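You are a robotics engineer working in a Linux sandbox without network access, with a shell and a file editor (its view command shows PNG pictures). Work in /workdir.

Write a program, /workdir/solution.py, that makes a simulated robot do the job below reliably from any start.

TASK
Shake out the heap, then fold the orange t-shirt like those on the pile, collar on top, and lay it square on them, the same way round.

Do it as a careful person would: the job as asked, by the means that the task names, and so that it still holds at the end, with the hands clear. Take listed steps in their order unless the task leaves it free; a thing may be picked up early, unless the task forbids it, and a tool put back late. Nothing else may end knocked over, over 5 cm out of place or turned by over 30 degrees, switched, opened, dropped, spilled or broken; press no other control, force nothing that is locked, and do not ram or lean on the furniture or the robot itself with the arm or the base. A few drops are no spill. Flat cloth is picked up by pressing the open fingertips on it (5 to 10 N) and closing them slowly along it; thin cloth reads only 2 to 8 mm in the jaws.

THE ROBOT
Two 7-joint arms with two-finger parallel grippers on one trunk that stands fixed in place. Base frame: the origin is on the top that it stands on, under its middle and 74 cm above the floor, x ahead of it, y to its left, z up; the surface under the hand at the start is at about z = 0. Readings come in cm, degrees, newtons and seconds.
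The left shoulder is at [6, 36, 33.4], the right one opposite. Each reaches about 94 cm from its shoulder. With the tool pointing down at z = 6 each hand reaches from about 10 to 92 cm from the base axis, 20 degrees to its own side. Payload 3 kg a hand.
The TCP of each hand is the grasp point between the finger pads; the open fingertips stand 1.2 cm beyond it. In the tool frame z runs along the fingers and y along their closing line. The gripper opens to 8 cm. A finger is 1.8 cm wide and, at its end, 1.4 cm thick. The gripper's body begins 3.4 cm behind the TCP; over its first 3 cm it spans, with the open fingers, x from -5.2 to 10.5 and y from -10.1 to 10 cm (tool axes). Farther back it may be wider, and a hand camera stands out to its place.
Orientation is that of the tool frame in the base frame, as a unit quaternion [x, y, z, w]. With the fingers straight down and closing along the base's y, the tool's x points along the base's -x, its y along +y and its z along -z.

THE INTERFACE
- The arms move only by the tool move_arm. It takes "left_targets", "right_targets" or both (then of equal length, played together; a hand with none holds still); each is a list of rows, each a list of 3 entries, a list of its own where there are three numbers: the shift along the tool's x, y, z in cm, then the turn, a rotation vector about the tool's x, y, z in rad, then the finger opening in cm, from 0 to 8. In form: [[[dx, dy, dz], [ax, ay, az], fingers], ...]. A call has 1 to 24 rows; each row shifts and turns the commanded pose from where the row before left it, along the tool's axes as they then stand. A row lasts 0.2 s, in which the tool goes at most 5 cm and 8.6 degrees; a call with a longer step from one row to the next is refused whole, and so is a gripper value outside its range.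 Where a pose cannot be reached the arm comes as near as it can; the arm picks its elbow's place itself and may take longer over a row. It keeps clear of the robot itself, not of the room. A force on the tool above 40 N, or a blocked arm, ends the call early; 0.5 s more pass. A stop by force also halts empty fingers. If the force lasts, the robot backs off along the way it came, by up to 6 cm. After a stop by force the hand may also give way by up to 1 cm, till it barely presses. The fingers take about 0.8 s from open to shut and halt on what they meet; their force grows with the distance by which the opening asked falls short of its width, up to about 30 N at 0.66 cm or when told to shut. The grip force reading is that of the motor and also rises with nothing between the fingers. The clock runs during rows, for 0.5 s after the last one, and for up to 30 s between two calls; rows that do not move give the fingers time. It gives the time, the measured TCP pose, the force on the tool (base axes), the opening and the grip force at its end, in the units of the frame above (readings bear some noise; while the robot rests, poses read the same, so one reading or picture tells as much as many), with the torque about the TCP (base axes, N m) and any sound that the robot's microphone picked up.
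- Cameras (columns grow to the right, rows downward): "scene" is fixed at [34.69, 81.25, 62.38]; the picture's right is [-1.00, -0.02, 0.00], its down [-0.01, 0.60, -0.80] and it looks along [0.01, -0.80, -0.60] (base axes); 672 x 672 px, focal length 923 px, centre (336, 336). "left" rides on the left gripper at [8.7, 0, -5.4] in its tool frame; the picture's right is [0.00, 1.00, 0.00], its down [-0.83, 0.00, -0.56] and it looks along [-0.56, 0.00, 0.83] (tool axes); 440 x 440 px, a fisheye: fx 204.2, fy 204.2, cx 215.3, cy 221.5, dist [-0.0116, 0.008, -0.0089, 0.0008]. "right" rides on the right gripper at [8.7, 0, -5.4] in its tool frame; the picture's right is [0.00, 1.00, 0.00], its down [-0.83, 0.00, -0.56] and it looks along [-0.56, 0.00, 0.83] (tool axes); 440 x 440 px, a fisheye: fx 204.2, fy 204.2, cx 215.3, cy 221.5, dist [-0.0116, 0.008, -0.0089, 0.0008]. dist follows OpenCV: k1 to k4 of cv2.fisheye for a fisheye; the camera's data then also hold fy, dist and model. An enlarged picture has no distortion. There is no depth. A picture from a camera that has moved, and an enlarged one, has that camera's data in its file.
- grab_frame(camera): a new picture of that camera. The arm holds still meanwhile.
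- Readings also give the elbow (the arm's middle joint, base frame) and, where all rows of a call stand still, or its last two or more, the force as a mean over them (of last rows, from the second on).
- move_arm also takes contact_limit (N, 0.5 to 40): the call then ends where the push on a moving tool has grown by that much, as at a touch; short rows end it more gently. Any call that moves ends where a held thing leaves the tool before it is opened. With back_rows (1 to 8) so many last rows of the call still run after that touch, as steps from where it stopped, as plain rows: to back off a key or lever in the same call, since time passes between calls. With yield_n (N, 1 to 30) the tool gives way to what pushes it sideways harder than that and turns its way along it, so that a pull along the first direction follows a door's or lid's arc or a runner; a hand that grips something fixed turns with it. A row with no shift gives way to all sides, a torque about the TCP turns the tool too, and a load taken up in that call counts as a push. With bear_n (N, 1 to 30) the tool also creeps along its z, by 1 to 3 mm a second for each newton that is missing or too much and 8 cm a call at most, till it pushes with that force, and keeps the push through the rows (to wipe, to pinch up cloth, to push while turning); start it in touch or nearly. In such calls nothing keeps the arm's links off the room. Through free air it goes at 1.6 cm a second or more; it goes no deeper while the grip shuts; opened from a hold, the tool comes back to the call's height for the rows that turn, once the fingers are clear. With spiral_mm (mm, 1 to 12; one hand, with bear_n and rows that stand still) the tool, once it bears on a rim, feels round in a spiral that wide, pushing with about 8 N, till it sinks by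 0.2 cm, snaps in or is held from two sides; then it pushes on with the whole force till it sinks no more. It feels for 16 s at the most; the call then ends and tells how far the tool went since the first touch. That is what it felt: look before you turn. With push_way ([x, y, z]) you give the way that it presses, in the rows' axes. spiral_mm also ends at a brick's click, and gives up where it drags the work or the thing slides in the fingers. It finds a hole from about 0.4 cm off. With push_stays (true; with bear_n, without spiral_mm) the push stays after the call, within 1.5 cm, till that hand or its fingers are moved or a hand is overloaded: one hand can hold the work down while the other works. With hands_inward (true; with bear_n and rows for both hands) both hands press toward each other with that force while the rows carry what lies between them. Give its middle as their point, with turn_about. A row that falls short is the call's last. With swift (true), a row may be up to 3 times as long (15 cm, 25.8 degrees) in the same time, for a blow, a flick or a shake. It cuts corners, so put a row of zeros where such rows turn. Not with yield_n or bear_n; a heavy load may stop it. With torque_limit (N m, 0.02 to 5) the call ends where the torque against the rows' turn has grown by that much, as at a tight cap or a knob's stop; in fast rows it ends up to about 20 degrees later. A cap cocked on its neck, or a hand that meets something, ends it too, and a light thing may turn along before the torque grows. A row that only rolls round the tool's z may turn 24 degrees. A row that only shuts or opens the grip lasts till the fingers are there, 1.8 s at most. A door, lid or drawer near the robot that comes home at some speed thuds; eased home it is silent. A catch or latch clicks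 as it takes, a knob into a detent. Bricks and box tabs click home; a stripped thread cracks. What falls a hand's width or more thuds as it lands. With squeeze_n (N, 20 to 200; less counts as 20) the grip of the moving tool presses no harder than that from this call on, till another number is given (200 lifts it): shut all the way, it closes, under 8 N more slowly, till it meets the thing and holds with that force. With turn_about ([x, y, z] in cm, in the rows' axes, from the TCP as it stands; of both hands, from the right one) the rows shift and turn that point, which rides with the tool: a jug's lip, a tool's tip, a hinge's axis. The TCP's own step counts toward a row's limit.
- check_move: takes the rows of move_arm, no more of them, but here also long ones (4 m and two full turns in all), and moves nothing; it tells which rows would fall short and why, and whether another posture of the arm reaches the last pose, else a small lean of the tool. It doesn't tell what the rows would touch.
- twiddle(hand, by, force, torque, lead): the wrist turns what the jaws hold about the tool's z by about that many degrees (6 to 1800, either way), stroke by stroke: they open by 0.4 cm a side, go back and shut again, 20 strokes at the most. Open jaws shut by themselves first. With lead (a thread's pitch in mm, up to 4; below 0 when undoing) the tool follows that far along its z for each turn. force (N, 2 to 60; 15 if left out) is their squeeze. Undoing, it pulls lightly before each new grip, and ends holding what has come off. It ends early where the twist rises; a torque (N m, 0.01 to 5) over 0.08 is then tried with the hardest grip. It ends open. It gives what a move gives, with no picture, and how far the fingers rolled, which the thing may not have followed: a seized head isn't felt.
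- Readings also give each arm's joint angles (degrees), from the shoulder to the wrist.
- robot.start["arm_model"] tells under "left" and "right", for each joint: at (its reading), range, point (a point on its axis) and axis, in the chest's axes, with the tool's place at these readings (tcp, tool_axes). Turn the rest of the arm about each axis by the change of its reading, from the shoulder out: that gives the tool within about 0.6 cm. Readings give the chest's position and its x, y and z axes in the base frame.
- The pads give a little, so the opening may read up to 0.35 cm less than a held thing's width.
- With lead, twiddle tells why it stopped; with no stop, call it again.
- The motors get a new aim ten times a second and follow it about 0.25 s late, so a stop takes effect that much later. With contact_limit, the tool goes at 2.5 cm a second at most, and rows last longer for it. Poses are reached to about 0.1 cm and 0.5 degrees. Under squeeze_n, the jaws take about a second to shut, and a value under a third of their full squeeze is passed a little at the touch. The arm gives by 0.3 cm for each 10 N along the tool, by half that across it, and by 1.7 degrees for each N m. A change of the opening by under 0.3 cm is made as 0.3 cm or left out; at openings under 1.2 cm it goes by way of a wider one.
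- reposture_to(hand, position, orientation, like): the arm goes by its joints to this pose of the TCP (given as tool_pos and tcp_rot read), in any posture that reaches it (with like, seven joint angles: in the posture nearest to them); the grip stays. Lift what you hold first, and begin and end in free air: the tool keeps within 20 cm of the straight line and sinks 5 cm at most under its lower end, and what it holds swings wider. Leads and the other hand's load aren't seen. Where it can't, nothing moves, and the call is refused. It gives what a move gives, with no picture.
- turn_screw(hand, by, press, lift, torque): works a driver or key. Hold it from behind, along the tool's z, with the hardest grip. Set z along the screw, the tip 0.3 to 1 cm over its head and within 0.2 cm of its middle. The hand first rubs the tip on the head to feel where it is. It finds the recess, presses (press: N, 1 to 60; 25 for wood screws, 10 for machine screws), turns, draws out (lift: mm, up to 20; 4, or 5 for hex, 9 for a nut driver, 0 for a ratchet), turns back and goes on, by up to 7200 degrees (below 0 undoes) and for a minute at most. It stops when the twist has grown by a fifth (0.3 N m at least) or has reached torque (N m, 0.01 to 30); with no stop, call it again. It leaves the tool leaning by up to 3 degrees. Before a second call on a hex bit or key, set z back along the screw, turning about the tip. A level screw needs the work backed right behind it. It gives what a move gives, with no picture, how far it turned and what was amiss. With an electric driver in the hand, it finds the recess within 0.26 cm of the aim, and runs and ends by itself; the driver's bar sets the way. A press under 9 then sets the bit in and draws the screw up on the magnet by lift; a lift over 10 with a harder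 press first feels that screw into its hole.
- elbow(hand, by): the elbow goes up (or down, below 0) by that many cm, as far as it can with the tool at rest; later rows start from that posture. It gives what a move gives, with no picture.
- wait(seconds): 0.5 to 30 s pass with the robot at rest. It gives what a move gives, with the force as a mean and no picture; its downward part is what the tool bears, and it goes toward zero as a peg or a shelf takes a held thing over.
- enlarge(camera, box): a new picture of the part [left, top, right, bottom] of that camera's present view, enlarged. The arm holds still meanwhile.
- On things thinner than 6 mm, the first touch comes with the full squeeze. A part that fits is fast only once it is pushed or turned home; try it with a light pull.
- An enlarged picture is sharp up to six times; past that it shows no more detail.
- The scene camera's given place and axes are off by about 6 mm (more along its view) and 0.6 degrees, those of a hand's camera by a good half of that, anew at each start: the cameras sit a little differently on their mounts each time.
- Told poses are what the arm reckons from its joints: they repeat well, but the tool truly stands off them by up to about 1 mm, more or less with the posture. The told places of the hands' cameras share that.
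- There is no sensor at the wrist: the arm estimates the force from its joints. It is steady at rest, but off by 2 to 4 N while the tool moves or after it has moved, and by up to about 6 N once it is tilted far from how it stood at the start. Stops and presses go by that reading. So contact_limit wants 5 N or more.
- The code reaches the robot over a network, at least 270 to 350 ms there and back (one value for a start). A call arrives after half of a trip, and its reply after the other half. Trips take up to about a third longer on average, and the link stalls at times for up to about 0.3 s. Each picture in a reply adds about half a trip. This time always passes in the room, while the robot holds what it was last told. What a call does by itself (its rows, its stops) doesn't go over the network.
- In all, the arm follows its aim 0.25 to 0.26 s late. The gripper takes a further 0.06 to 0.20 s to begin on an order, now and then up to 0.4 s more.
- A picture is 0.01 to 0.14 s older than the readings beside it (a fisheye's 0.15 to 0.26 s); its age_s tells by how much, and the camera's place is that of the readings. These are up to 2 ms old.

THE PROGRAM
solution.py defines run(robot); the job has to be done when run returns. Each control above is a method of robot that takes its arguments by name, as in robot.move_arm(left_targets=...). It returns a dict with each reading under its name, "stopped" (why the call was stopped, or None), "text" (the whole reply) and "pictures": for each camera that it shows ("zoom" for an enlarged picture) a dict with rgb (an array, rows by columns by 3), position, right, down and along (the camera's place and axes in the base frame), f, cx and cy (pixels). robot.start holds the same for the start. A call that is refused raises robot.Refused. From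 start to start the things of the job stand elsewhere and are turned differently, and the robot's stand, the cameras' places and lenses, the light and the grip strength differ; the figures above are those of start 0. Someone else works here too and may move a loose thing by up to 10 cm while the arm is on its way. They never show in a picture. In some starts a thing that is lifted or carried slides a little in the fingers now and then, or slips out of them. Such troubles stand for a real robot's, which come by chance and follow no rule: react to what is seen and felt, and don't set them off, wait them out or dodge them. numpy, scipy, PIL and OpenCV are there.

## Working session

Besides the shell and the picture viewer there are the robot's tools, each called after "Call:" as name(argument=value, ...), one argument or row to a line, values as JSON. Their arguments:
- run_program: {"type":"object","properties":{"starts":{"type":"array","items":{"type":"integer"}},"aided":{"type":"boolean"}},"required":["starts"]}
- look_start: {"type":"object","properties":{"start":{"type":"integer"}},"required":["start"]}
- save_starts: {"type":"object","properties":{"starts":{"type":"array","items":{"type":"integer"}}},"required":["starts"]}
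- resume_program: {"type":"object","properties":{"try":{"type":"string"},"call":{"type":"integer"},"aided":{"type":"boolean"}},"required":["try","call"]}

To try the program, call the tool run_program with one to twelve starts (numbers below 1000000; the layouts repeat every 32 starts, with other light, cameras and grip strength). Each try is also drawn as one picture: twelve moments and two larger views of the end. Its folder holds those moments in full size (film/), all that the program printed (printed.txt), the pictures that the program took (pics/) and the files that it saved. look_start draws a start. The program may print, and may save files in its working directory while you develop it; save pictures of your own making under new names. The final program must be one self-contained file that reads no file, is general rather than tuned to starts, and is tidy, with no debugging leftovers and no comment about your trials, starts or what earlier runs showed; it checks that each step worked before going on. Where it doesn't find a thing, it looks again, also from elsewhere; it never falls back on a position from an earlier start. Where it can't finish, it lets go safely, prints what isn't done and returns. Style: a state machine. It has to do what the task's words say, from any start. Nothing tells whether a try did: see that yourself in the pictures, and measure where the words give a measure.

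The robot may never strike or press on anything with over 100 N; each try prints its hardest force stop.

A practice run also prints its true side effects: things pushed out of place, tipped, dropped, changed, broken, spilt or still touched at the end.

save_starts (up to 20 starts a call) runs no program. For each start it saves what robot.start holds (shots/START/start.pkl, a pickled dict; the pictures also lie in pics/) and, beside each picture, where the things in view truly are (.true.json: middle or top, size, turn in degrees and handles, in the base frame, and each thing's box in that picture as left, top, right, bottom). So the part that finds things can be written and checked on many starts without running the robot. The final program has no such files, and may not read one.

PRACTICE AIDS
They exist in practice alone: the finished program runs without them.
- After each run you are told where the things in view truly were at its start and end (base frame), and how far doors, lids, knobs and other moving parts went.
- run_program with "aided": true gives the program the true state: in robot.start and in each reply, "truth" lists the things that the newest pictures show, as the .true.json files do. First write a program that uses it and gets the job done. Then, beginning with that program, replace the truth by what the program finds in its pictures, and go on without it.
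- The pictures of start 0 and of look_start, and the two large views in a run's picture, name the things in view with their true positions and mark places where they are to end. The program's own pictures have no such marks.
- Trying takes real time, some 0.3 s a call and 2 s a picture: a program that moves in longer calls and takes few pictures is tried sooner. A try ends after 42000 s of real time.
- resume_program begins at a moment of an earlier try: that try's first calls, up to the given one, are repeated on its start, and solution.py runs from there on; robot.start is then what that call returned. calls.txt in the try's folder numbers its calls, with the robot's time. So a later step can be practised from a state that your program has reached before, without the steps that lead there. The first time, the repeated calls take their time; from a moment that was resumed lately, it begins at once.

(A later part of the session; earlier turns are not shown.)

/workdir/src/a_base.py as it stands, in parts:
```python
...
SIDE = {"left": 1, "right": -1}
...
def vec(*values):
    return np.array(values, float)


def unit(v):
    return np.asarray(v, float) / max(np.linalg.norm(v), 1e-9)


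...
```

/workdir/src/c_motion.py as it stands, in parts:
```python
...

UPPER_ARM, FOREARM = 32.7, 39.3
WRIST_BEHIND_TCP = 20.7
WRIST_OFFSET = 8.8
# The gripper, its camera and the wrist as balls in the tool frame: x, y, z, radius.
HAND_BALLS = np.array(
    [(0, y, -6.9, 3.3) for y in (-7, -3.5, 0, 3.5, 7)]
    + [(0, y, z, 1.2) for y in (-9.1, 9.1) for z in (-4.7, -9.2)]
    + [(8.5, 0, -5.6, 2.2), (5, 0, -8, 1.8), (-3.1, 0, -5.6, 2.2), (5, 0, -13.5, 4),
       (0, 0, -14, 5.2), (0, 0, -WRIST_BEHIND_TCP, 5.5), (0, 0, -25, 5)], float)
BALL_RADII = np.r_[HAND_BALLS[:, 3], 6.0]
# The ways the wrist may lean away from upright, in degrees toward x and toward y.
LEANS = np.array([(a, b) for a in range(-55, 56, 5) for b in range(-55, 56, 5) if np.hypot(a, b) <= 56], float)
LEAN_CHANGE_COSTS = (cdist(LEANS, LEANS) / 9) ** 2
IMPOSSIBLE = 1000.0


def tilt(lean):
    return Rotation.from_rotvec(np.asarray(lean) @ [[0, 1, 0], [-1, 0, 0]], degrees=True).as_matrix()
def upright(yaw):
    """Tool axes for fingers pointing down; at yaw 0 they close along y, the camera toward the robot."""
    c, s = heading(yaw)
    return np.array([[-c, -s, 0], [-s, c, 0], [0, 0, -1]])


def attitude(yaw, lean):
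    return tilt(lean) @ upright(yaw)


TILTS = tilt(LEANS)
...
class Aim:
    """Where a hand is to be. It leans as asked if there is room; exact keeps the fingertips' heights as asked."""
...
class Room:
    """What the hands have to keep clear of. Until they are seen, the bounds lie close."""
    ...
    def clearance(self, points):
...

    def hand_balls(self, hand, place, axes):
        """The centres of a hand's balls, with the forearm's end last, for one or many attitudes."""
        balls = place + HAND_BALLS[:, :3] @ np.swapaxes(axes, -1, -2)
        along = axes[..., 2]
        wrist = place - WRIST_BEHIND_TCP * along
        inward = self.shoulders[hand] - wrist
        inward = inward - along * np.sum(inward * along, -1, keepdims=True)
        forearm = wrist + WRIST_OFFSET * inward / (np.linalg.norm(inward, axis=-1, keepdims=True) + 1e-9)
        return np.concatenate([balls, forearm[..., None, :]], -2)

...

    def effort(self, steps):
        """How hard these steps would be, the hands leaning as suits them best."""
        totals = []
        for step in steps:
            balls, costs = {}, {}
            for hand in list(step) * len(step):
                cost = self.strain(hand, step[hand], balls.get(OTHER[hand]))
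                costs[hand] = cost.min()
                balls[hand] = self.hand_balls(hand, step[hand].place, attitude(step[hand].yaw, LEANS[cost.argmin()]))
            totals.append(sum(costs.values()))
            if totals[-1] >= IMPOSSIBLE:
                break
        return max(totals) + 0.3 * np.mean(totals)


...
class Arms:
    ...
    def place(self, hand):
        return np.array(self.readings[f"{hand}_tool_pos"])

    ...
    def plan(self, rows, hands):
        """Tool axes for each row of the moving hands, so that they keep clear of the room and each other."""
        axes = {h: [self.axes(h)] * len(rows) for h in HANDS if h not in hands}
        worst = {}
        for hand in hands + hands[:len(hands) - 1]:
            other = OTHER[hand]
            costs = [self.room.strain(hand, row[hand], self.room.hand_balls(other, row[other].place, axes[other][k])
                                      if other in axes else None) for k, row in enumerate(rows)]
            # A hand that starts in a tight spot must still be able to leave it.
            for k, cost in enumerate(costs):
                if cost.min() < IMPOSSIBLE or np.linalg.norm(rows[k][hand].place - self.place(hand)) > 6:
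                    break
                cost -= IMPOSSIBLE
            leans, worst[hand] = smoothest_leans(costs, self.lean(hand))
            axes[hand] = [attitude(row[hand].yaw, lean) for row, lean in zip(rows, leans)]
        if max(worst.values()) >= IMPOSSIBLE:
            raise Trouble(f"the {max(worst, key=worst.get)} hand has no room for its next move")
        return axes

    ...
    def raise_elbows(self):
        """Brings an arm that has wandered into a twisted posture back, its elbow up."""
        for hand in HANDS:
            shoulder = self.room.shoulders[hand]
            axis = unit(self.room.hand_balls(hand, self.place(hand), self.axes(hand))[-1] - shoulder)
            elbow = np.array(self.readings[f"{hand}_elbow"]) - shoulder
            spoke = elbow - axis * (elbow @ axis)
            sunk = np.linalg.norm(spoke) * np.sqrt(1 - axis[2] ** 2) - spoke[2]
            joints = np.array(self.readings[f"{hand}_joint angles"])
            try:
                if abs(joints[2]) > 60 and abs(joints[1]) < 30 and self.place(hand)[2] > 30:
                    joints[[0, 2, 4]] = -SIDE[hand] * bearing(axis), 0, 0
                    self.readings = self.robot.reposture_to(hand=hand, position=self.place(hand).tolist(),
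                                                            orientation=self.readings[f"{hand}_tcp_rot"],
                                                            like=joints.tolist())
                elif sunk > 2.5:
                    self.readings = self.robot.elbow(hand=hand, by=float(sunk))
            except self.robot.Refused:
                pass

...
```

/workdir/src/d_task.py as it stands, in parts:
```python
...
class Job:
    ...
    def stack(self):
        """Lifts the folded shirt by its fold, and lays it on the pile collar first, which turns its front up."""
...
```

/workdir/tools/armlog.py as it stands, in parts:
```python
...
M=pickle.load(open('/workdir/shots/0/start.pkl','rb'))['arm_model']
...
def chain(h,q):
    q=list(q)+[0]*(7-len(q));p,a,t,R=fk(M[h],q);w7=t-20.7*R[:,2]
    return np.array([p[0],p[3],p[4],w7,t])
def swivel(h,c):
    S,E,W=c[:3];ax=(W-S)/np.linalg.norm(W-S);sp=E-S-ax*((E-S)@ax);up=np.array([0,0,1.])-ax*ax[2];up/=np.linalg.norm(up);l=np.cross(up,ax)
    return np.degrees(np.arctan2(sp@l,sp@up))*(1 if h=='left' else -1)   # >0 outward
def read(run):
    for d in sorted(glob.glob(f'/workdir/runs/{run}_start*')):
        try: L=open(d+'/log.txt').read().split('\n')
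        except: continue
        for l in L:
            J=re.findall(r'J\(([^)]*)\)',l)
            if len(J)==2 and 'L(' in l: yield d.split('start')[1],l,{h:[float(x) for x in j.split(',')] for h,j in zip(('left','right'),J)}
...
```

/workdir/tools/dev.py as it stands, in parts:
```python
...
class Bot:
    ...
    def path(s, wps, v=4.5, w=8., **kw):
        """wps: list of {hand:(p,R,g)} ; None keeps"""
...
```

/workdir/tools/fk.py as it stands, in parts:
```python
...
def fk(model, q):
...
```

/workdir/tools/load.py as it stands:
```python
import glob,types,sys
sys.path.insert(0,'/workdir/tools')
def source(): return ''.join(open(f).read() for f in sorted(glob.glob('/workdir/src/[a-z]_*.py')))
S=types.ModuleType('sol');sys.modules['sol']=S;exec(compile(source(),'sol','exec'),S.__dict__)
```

View /workdir/runs/021_start32/film/09_204s.png

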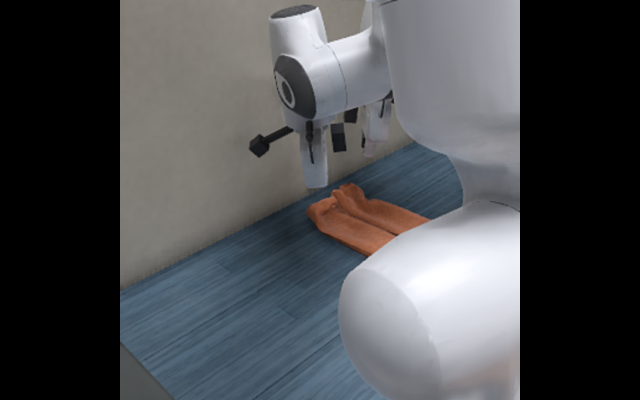

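```bash
cd /workdir; cp -r src src_v2
python3 - <<'E'
import re
p='/workdir/src/c_motion.py';s=open(p).read()
a=s.index('UPPER_ARM, FOREARM');b=s.index('# The ways the wrist may lean')
s=s[:a]+'''UPPER_ARM, FOREARM = 32.7, 39.3
FOREARM_KINK = 12.0     # between the forearm's own axis and the line from elbow to wrist
WRIST_BEHIND_TCP = 20.7
WRIST_OFFSET = 8.8
# The gripper, its camera and the wrist as balls in the tool frame: x, y, z, radius. The first four lie on its axis.
HAND_BALLS = np.array(
    [(0, 0, 0, -2), (0, 0, -6.9, 3.3), (0, 0, -14, 5.2), (0, 0, -WRIST_BEHIND_TCP, 5.5), (0, 0, -25, 5)]
    + [(0, y, -6.9, 3.3) for y in (-7, -3.5, 3.5, 7)]
    + [(0, y, z, 1.2) for y in (-9.1, 9.1) for z in (-4.7, -9.2)]
    + [(8.5, 0, -5.6, 2.2), (5, 0, -8, 1.8), (-3.1, 0, -5.6, 2.2), (5, 0, -13.5, 4)], float)
# The forearm as balls: share of the way from its end to the elbow, offset toward the other arm, radius.
FOREARM_BALLS = np.array([(1, 0, 7), (0.65, 0, 6), (0.33, 5, 5), (0, 8, 5.2), (0, 0, 6)])
BALL_RADII = np.r_[HAND_BALLS[:, 3], FOREARM_BALLS[:, 2]]
# How far apart the balls of the two arms have to stay. The robot itself keeps each forearm's end off the other hand.
BALLS_APART = BALL_RADII[:, None] + BALL_RADII + 1.0
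BALLS_APART[-1, :4] = BALLS_APART[:4, -1] = 17.0
'''+s[b:]
a=s.index('    def hand_balls(');b=s.index('    def effort(')
s=s[:a]+'''    def arm(self, hand, place, axes):
        """For one or many attitudes of a hand, with the elbow up: the centres of the arm's balls,
        how far the arm is stretched, and how far the wrist is bent down."""
        shoulder, fingers = self.shoulders[hand], axes[..., 2]
        wrist = place - WRIST_BEHIND_TCP * fingers
        offset = homeward = unit(square_to(fingers, shoulder - wrist))
        for _ in range(2):
            end = wrist + WRIST_OFFSET * offset
            stretch = np.linalg.norm(end - shoulder, axis=-1, keepdims=True)
            out = (end - shoulder) / stretch
            up = unit(square_to(out, vec(0, 0, 1)))
            dip = np.arccos(np.clip((FOREARM ** 2 + stretch ** 2 - UPPER_ARM ** 2) / (2 * FOREARM * stretch), -1, 1))
            to_elbow, along = (np.sin(a) * up - np.cos(a) * out for a in (dip, dip + np.radians(FOREARM_KINK)))
            slant = square_to(fingers, along)
            bend = np.sum(slant * homeward, -1, keepdims=True)
            offset = unit(slant + (np.abs(bend) - bend + 0.1) * homeward)
        ways = np.stack([FOREARM * to_elbow, SIDE[hand] * np.cross(offset, fingers)], -2)
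        balls = np.concatenate([place + HAND_BALLS[:, :3] @ np.swapaxes(axes, -1, -2),
                                (wrist + WRIST_OFFSET * offset)[..., None, :] + FOREARM_BALLS[:, :2] @ ways], -2)
        return balls, stretch[..., 0], np.degrees(np.arctan2(bend[..., 0], -np.sum(along * fingers, -1)))

    def strain(self, hand, aim, other_balls=None):
        """For each lean, how bad it is at this aim: too close to things, or near the arm's limits."""
        axes = TILTS @ upright(aim.yaw)
        balls, stretch, bend = self.arm(hand, aim.place, axes)
        room = (self.clearance(balls) - BALL_RADII).min(1)
        if other_balls is not None:
            apart = cdist(balls.reshape(-1, 3), other_balls).reshape(len(LEANS), *BALLS_APART.shape)
            room = np.minimum(room, (apart - BALLS_APART).min((1, 2)))
        out = (aim.place - WRIST_BEHIND_TCP * axes[..., 2] - self.shoulders[hand])[:, :2]
        twist = SIDE[hand] * (aim.yaw - np.degrees(np.arctan2(out[:, 1], out[:, 0])))
        slope = np.degrees(np.abs(np.arcsin(axes[:, 2, 1]) - np.arcsin(attitude(aim.yaw, aim.lean)[2, 1])))

        def over(value, limit, scale):
            return (np.maximum(value - limit, 0) / scale) ** 2

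        cost = ((np.linalg.norm(LEANS - aim.lean, axis=1) / 20) ** 2 + over(-room, -1.6, 0.4)
                + over(-stretch, -28, 2.0) + over(stretch, 66.5, 0.8)
                + over(-np.linalg.norm(out, axis=1), -24, 2.5) + over(-bend, -28, 10.0)
                + over(np.abs(twist + 45), 140, 6.0) + aim.exact * over(slope, 0, 3.0))
        return cost + IMPOSSIBLE * ((room < 0.3) | (stretch < 22.5) | (stretch > 70.3) | (np.abs(twist + 45) > 162))

'''+s[b:]
s=s.replace("balls[hand] = self.hand_balls(hand, step[hand].place, attitude(step[hand].yaw, LEANS[cost.argmin()]))","balls[hand] = self.arm(hand, step[hand].place, attitude(step[hand].yaw, LEANS[cost.argmin()]))[0]")
s=s.replace("self.room.hand_balls(other, row[other].place, axes[other][k])","self.room.arm(other, row[other].place, axes[other][k])[0]")
s=s.replace("self.room.hand_balls(hand, self.place(hand), self.axes(hand))[-1]","self.room.arm(hand, self.place(hand), self.axes(hand))[0][-1]")
open(p,'w').write(s)
p='/workdir/src/a_base.py';s=open(p).read()
s=s.replace('''    return np.asarray(v, float) / max(np.linalg.norm(v), 1e-9)
''','''    return np.asarray(v, float) / (np.linalg.norm(v, axis=-1, keepdims=True) + 1e-9)


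def square_to(way, v):
    """The part of v that is at right angles to this unit vector."""
    return v - way * np.sum(v * way, -1, keepdims=True)
''')
open(p,'w').write(s)
E
cat > /tmp/t4.py <<'E'
import sys;sys.path.insert(0,'/workdir/tools')
from armlog import *
from load import S
import time
room=S.Room({'left':np.array([6,36,33.4]),'right':np.array([6,-36,33.4])});E=[]
for st,l,J in read('021'):
    for h in J:
        p,a,t,R=fk(M[h],J[h]+[0]);b,s,bend=room.arm(h,t,R);sw=swivel(h,chain(h,J[h]))
        lump=p[4]-S.SIDE[h]*8*a[5]
        E.append((t[2],sw,J[h][5],np.linalg.norm(b[-1]-p[4]),np.linalg.norm(b[-2]-lump),S.SIDE[h]*(lump-b[-2])[1],np.linalg.norm(b[-5]-p[3]),bend-J[h][5]))
E=np.array(E)
for n,m in(('all',E[:,0]>0),('low',E[:,0]<8),('low,|sw|<8',(E[:,0]<8)&(abs(E[:,1])<8))):
    print(n,m.sum());print(np.percentile(E[m],[2,10,50,90,98],axis=0))
t=time.time();aim=S.Aim(np.array([40,0,3.]),0,0)
for i in range(100): room.strain('left',aim,b)
print((time.time()-t)*10,'ms')
E
OMP_NUM_THREADS=1 python3 /tmp/t4.py
```

```text
all 1222
[[  1.4 -27.6  14.    0.    0.   -3.6   0.1 -10.7]
 [  1.9 -12.4  23.    0.2   0.2  -2.1   0.5  -5.1]
 [ 16.8   3.6  48.    1.3   1.7   0.6   4.3  -0.5]
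 [ 38.5  22.1  86.    3.1   4.2   3.6  11.9   0.5]
 [ 54.   36.8  98.    5.    6.7   5.8  18.9   2.5]]
low 355
[[  1.1 -11.8  11.    0.1   0.1  -3.3   0.3 -13. ]
 [  1.5  -7.3  16.    0.5   0.6  -1.9   1.   -6.7]
 [  2.2   5.5  26.    1.7   2.3   1.4   4.5  -0.8]
 [  3.7  17.7  37.    3.7   4.9   4.3   9.8   1.8]
 [  7.2  29.6  46.9   5.5   7.4   6.8  15.4   4.3]]
low,|sw|<8 187
[[ 1.2 -7.8  9.7  0.   0.1 -2.5  0.3 -8.3]
 [ 1.5 -7.  14.   0.2  0.2 -1.8  0.6 -4.3]
 [ 2.2  1.7 24.   1.   1.4  0.4  2.6 -0.4]
 [ 4.   6.3 32.4  1.9  2.6  2.   4.5  0.9]
 [ 7.2  7.5 38.3  3.1  4.3  3.4  5.2  1.9]]
2.3025035858154297 ms
```

```bash
cd /workdir; wc -l src/*.py; cat src/a_base.py
```

```text
   71 src/a_base.py
  308 src/b_vision.py
  308 src/c_motion.py
  571 src/d_task.py
 1258 total
"""Shake out the orange t-shirt, fold it, and lay it on the pile of folded shirts.

Lengths are in cm, angles in degrees, places in the robot's base frame.
"""
from contextlib import suppress
from dataclasses import dataclass, field, replace
from functools import reduce
from itertools import product, takewhile

import cv2
import numpy as np
from scipy import ndimage, optimize
from scipy.spatial.distance import cdist
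from scipy.spatial.transform import Rotation

HANDS = ("left", "right")
SIDE = {"left": 1, "right": -1}
OTHER = {"left": "right", "right": "left"}

# The shirt lying flat: distances from its middle line, and down from the collar's points.
SHIRT_LENGTH = 43.0
SHIRT_HALF_WIDTH = 15.6
CUFF_DOWN, CUFF_ASIDE = 12.5, 23.5
ARMPIT_DOWN = 21.0

PILE_HEIGHT = 4.2
POT_HEIGHT = 10.0
RAILING_HEIGHT = 33.0


class Trouble(Exception):
    """A step did not work out; the shirt has to be looked at again."""


def vec(*values):
    return np.array(values, float)


def unit(v):
    return np.asarray(v, float) / (np.linalg.norm(v, axis=-1, keepdims=True) + 1e-9)


def square_to(way, v):
    """The part of v that is at right angles to this unit vector."""
    return v - way * np.sum(v * way, -1, keepdims=True)


def heading(angle):
    return vec(np.cos(np.radians(angle)), np.sin(np.radians(angle)))


def bearing(v):
    return float(np.degrees(np.arctan2(v[1], v[0])))


def left_of(v):
    return vec(-v[1], v[0])


def leftward(v):
    """This direction or its opposite, whichever points to the robot's left."""
    return v if v[1] >= 0 else -v


def wrapped(angle, period=360.0):
    return (angle + period / 2) % period - period / 2


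def at(xy, z):
    return vec(xy[0], xy[1], z)
```

```bash
cd /workdir; cat src/b_vision.py
```

```text
# ---------------------------------------------------------------- seeing

def project(camera, points):
    """Pixel columns and rows of base-frame points; far outside where they can't be seen."""
    rays = np.asarray(points, float) - camera["position"]
    x, y, z = (rays @ np.asarray(camera[axis]) for axis in ("right", "down", "along"))
    if camera.get("model") == "fisheye":
        radius = np.hypot(x, y) + 1e-9
        angle = np.arctan2(radius, z)
        bent = angle * np.polyval([*camera["dist"][::-1], 1.0], angle ** 2) / radius
        u, v, unseen = camera["f"] * bent * x, camera["fy"] * bent * y, angle > 1.05
    else:
        depth = np.maximum(z, 1e-6)
        u, v, unseen = camera["f"] * x / depth, camera["f"] * y / depth, z <= 0
    return np.where(unseen, -1e3, u + camera["cx"]), np.where(unseen, -1e3, v + camera["cy"])


class PlanView:
    """A picture redrawn as seen from straight above, true for things at one height.

    Rows run along x, columns along y. Colours are judged against the bare table's.
    """
    SCALE = 6.0

    def __init__(self, picture, height, box, table_colour=None):
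        x0, x1, y0, y1 = box
        self.origin = vec(x0, y0)
        self.xs = np.arange(x0, x1, 1 / self.SCALE)
        self.ys = np.arange(y0, y1, 1 / self.SCALE)
        x, y = np.meshgrid(self.xs, self.ys, indexing="ij")
        u, v = project(picture, np.stack([x, y, np.full_like(x, height)], -1))
        rows, columns = picture["rgb"].shape[:2]
        self.seen = (u >= 0) & (v >= 0) & (u <= columns - 1) & (v <= rows - 1)
        self.rgb = cv2.remap(np.ascontiguousarray(picture["rgb"]), u.astype("f4"), v.astype("f4"),
                             cv2.INTER_LINEAR, borderMode=cv2.BORDER_REPLICATE)
        smooth = cv2.GaussianBlur(self.rgb.astype("f4"), (0, 0), 1.0) + 2
        self.table_colour = np.median(smooth[self.seen], 0) if table_colour is None else table_colour
        self.red, self.green, self.blue = np.moveaxis(np.log(smooth / self.table_colour), -1, 0)

    def orange(self):
        return self.seen & (self.red - self.green > 0.42)

    def yellow(self):
        return self.seen & (self.green - self.blue > 0.55) & (self.red - self.green < 0.42)

    def teal(self):
        return self.seen & (self.green - (self.red + self.blue) / 2 > 0.085) & (self.red < self.green - 0.06)

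    def places(self, mask):
        return self.origin + np.argwhere(mask) / self.SCALE

    def pixels(self, places):
        return (np.asarray(places) - self.origin) * self.SCALE

    def blobs(self, mask, least_area):
        """The connected patches of a mask, largest first, without holes or specks."""
        disc = cv2.getStructuringElement(cv2.MORPH_ELLIPSE, (3, 3))
        mask = cv2.morphologyEx(mask.astype("u1"), cv2.MORPH_OPEN, disc)
        mask = cv2.morphologyEx(mask, cv2.MORPH_CLOSE, disc, iterations=2)
        contours, _ = cv2.findContours(mask, cv2.RETR_EXTERNAL, cv2.CHAIN_APPROX_NONE)
        shapes = [Shape(self, contour) for contour in contours
                  if cv2.contourArea(contour) > least_area * self.SCALE ** 2]
        return sorted(shapes, key=lambda shape: -shape.area)


class Shape:
    """A patch in a plan view, with its outline running anticlockwise in even steps."""
    STEP = 0.25

    def __init__(self, view, contour):
        self.view = view
        self.mask = cv2.drawContours(np.zeros(view.seen.shape, "u1"), [contour], 0, 1, -1) > 0
        self.points = view.places(self.mask)
        self.area = len(self.points) / view.SCALE ** 2
        self.centre = self.points.mean(0)
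        line = view.origin + contour[:, 0, ::-1] / view.SCALE
        if cv2.contourArea(line.astype("f4"), oriented=True) < 0:
            line = line[::-1]
        line = ndimage.gaussian_filter1d(line, 1.5, axis=0, mode="wrap")
        line = np.vstack([line, line[:1]])
        run = np.r_[0, np.cumsum(np.linalg.norm(np.diff(line, axis=0), axis=1))]
        even = np.arange(0, run[-1], self.STEP)
        self.outline = np.stack([np.interp(even, run, line[:, k]) for k in (0, 1)], 1)
        inside, outside = ndimage.distance_transform_edt(self.mask), ndimage.distance_transform_edt(~self.mask)
        self.depths = (inside - outside - np.where(self.mask, 0.5, -0.5)) / view.SCALE

    def depth(self, places):
        """How far inside the outline the places lie (below 0: outside)."""
        pixels = self.view.pixels(places)
        return ndimage.map_coordinates(self.depths, np.atleast_2d(pixels).T, order=1, mode="nearest")

    def along(self, distance):
        """For each outline point, the point that far on along the outline."""
        return np.roll(self.outline, -round(distance / self.STEP), axis=0)

    def turning(self, reach):
        """How sharply the outline bends at each point, judged over that reach; convex is above 0."""
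        before, after = self.outline - self.along(-reach), self.along(reach) - self.outline
        cross = before[:, 0] * after[:, 1] - before[:, 1] * after[:, 0]
        return np.degrees(np.arctan2(cross, (before * after).sum(1)))

    def corners(self, reach=3.0, least_turn=45.0):
        """Indices of the outline's convex corners."""
        turning = self.turning(reach)
        peak = ndimage.maximum_filter1d(turning, 2 * round(reach / self.STEP) + 1, mode="wrap")
        return np.flatnonzero((turning >= peak) & (turning > least_turn))

    def inward(self, corner, reach=6.0):
        """The way from a corner into the cloth behind it."""
        return unit(self.points[np.linalg.norm(self.points - corner, axis=1) < reach].mean(0) - corner)

    def farthest(self, way):
        return self.outline[np.argmax(self.outline @ way)]


def best_pose(cost, pose, reach=1.5):
    """The x, y and angle near this pose at which the cost is least."""
    simplex = np.array(pose) + np.r_[[[0, 0, 0]], np.diag([reach, reach, 2 * reach])]
    return optimize.minimize(cost, pose, method="Nelder-Mead",
                             options={"initial_simplex": simplex, "xatol": 0.02, "fatol": 0.01}).x


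@dataclass
class Box:
    """A folded shirt's footprint; forward points to its collar."""
    centre: np.ndarray
    forward: np.ndarray
    length: float
    width: float

    def place(self, ahead, aside):
        return self.centre + ahead * self.forward + aside * left_of(self.forward)

    def local(self, places):
        return (np.asarray(places)[..., :2] - self.centre) @ np.stack([self.forward, left_of(self.forward)], 1)

    def excess(self, places):
        """How far the farthest of these places lies outside the box."""
        return float(np.max(np.abs(self.local(places)) - vec(self.length, self.width) / 2))

    def covers(self, place):
        return self.excess(place) < 0

    def corners(self):
        return np.array([self.place(a * self.length / 2, b * self.width / 2) for a in (1, -1) for b in (1, -1)])


def box_around(shape, forward):
    """The box round a folded shirt, squared up with its two long sides."""
    forward = unit(forward)
    for _ in range(3):
        axes = np.stack([forward, left_of(forward)], 1)
        ahead, aside = ((shape.outline - shape.centre) @ axes).T
        middle = np.abs(ahead - (ahead.max() + ahead.min()) / 2) < 0.33 * np.ptp(ahead)
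        sides = [np.polyfit(ahead[middle & half], aside[middle & half], 1) for half in (aside > 0, aside < 0)]
        (slope_left, left), (slope_right, right) = sides
        forward = unit(forward + (slope_left + slope_right) / 2 * left_of(forward))
    core = np.abs(aside - (left + right) / 2) < 0.4 * (left - right)
    front, back = ahead.max(), np.median(ahead[core & (ahead < 0)])
    centre = shape.centre + axes @ [(front + back) / 2, (left + right) / 2]
    return Box(centre, axes[:, 0], front - back, left - right)


def find_pile(view):
    """The top shirt of the pile. Its collar is at the end where the shoulders cut the corners off."""
    shapes = view.blobs(view.teal(), 250)
    if not shapes:
        return None
    shape = shapes[0]
    _, (a, b), angle = cv2.minAreaRect(shape.outline.astype("f4"))
    axis = heading(angle if a > b else angle + 90)
    ahead = shape.points @ axis
    if np.sum(ahead > ahead.max() - 1.5) > np.sum(ahead < ahead.min() + 1.5):
        axis = -axis
    box = box_around(shape, axis)
    return box if shape.area > 0.85 * box.length * box.width else None


def table_end(view, axis, way):
    """Where the blue top gives way to wall or floor, going along a base axis (way: 1 or -1)."""
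    things = ndimage.binary_dilation(view.orange() | view.teal() | (view.green < -0.9), iterations=4)
    pallor = np.ma.array(2 * (view.red - view.blue) + view.green, mask=things | ~view.seen)
    profile = np.ma.median(pallor, axis=1 - axis).filled(np.nan)[::way]
    places = (view.xs, view.ys)[axis][::way]
    step = np.nan_to_num(profile[10:] - profile[:-10])
    if step.max() < 0.35:
        return None
    first = np.argmax(step > 0.35)
    near = profile[first:first + 22]
    return float(places[first + np.argmax(near > (near[0] + np.nanmedian(near[-6:])) / 2)])


@dataclass
class Hem:
    """A straight, square end as wide as the shirt. up points from it into the shirt."""
    middle: np.ndarray
    up: np.ndarray
    width: float
    error: float


def find_hems(shape):
    """The outline's ends that look like the hem, best first."""
    outline, hems = shape.outline, []
    corners = shape.corners(3.0, 40)
    for i in corners:
        for j in corners:
            edge = np.roll(outline, -i, axis=0)[:(j - i) % len(outline) + 1]
            if not 24 < np.linalg.norm(edge[-1] - edge[0]) < 35 or len(edge) * Shape.STEP > 40:
                continue
            core = edge[10:-10]
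            way = np.linalg.svd(core - core.mean(0), full_matrices=False)[2][0]
            way = way * np.sign(way @ (edge[-1] - edge[0]))
            axes = np.stack([way, left_of(way)], 1)
            steps = np.arange(10, 30)
            first, second = ((outline[k % len(outline)] - core.mean(0)) @ axes for k in (i - steps, j + steps))
            if min(first[-1, 1], second[-1, 1]) < 5.0:
                continue
            low, high = np.median(first[:, 0]), np.median(second[:, 0])
            ends = [core.mean(0) + side * way for side in (low, high)]
            error = (np.abs((core - core.mean(0)) @ axes[:, 1]).max() + np.ptp(first[:, 0]) / 2
                     + np.ptp(second[:, 0]) / 2 + abs(high - low - 2 * SHIRT_HALF_WIDTH) / 2
                     + np.maximum(-shape.depth(ends) - 0.8, 0).sum())
            hems.append(Hem((ends[0] + ends[1]) / 2, axes[:, 1], high - low, error))
    return sorted(hems, key=lambda hem: hem.error)


@dataclass
class Spread:
    """The shirt lying straight: the middle between its collar's points, and the way to its hem."""
    top: np.ndarray
    down: np.ndarray
    length: float = SHIRT_LENGTH
    misfit: float = 0.0

    def place(self, down, aside):
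        return self.top + np.multiply.outer(down, self.down) + np.multiply.outer(aside, left_of(self.down))

    def local(self, places):
        return ((np.asarray(places) - self.top) @ np.stack([self.down, left_of(self.down)], 1)).T


def fit_spread(shape, guess, half_widths):
    """Fits the neckline, the shoulders and the two sides, given how far each side is from the middle."""
    left, right = half_widths["left"], half_widths["right"]
    aside = np.arange(-min(right - 1.5, 9), min(left - 1.5, 9) + 0.1, 0.5)
    neckline = np.interp(np.abs(aside), [0, 3, 5, 6, 13.5], [0.8, 0.55, 0.0, 0.7, 4.3])

    def ends(spread):
        down, across = spread.local(shape.outline)
        down = down[np.abs(across) <= max(5.5, np.abs(across).min())]
        return down.min(), np.median(down[down >= down.mean()])

    def spread(values):
        return Spread(values[:2], heading(values[2]))

    first, last = ends(guess)
    body = np.linspace(ARMPIT_DOWN, max(last - first - 4, 24), 14)
    marks = np.r_[neckline, body, body], np.r_[aside, 0 * body + left, 0 * body - right]

    def misses(values):
        return np.abs(shape.depth(spread(values).place(*marks)))

    values = best_pose(lambda values: np.log1p((misses(values) / 0.8) ** 2).sum(),
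                       [*guess.place(first, 0), bearing(guess.down)])
    found = spread(values)
    return replace(found, length=float(ends(found)[1]), misfit=float(np.percentile(misses(values), 92)))


def shows_print(shape):
    return np.sum(shape.view.yellow() & ndimage.binary_erosion(shape.mask, iterations=4)) > 1.5 * PlanView.SCALE ** 2


def far_ends(shape):
    """The two points of the outline that lie farthest apart, the left one first."""
    hull = cv2.convexHull(shape.outline.astype("f4"))[:, 0].astype(float)
    apart = np.linalg.norm(hull[:, None] - hull[None], axis=2)
    ends = hull[list(np.unravel_index(apart.argmax(), apart.shape))]
    return ends[np.argsort(-ends[:, 1])]


def next_ends(shape):
    """For a shirt that was laid out askew: the corner that hung lowest, and the held end farther from it."""
    turning = shape.turning(3.0)
    lowest = shape.outline[np.argmax(0.08 * turning - shape.outline[:, 0])]
    held = max((shape.farthest(vec(0.8, side)) for side in (1, -1)), key=lambda end: np.linalg.norm(end - lowest))
    return np.array(sorted([lowest, held], key=lambda end: -end[1]))


def flaps(shape):
    """Sharp corners that stand out of the outline, as cuffs do, best first.

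    Each comes with the way along its straighter edge and the way from that edge into the cloth.
    """
    sharpness = np.minimum(shape.turning(2.0), shape.turning(4.0))
    found = []
    for index in shape.corners(2.0, 35):
        corner = shape.outline[index]
        edges = []
        for way in (1, -1):
            run = shape.outline[(index + way * np.arange(2, 28)) % len(shape.outline)]
            along = unit(run[-1] - run[0])
            edges.append((np.abs((run - run[0]) @ left_of(along)).max(), along, way * left_of(along)))
        _, along, inward = min(edges, key=lambda edge: edge[0])
        found.append((sharpness[index] + 3 * np.linalg.norm(corner - shape.centre), corner, along, inward))
    return [flap[1:] for flap in sorted(found, key=lambda flap: -flap[0])]
```

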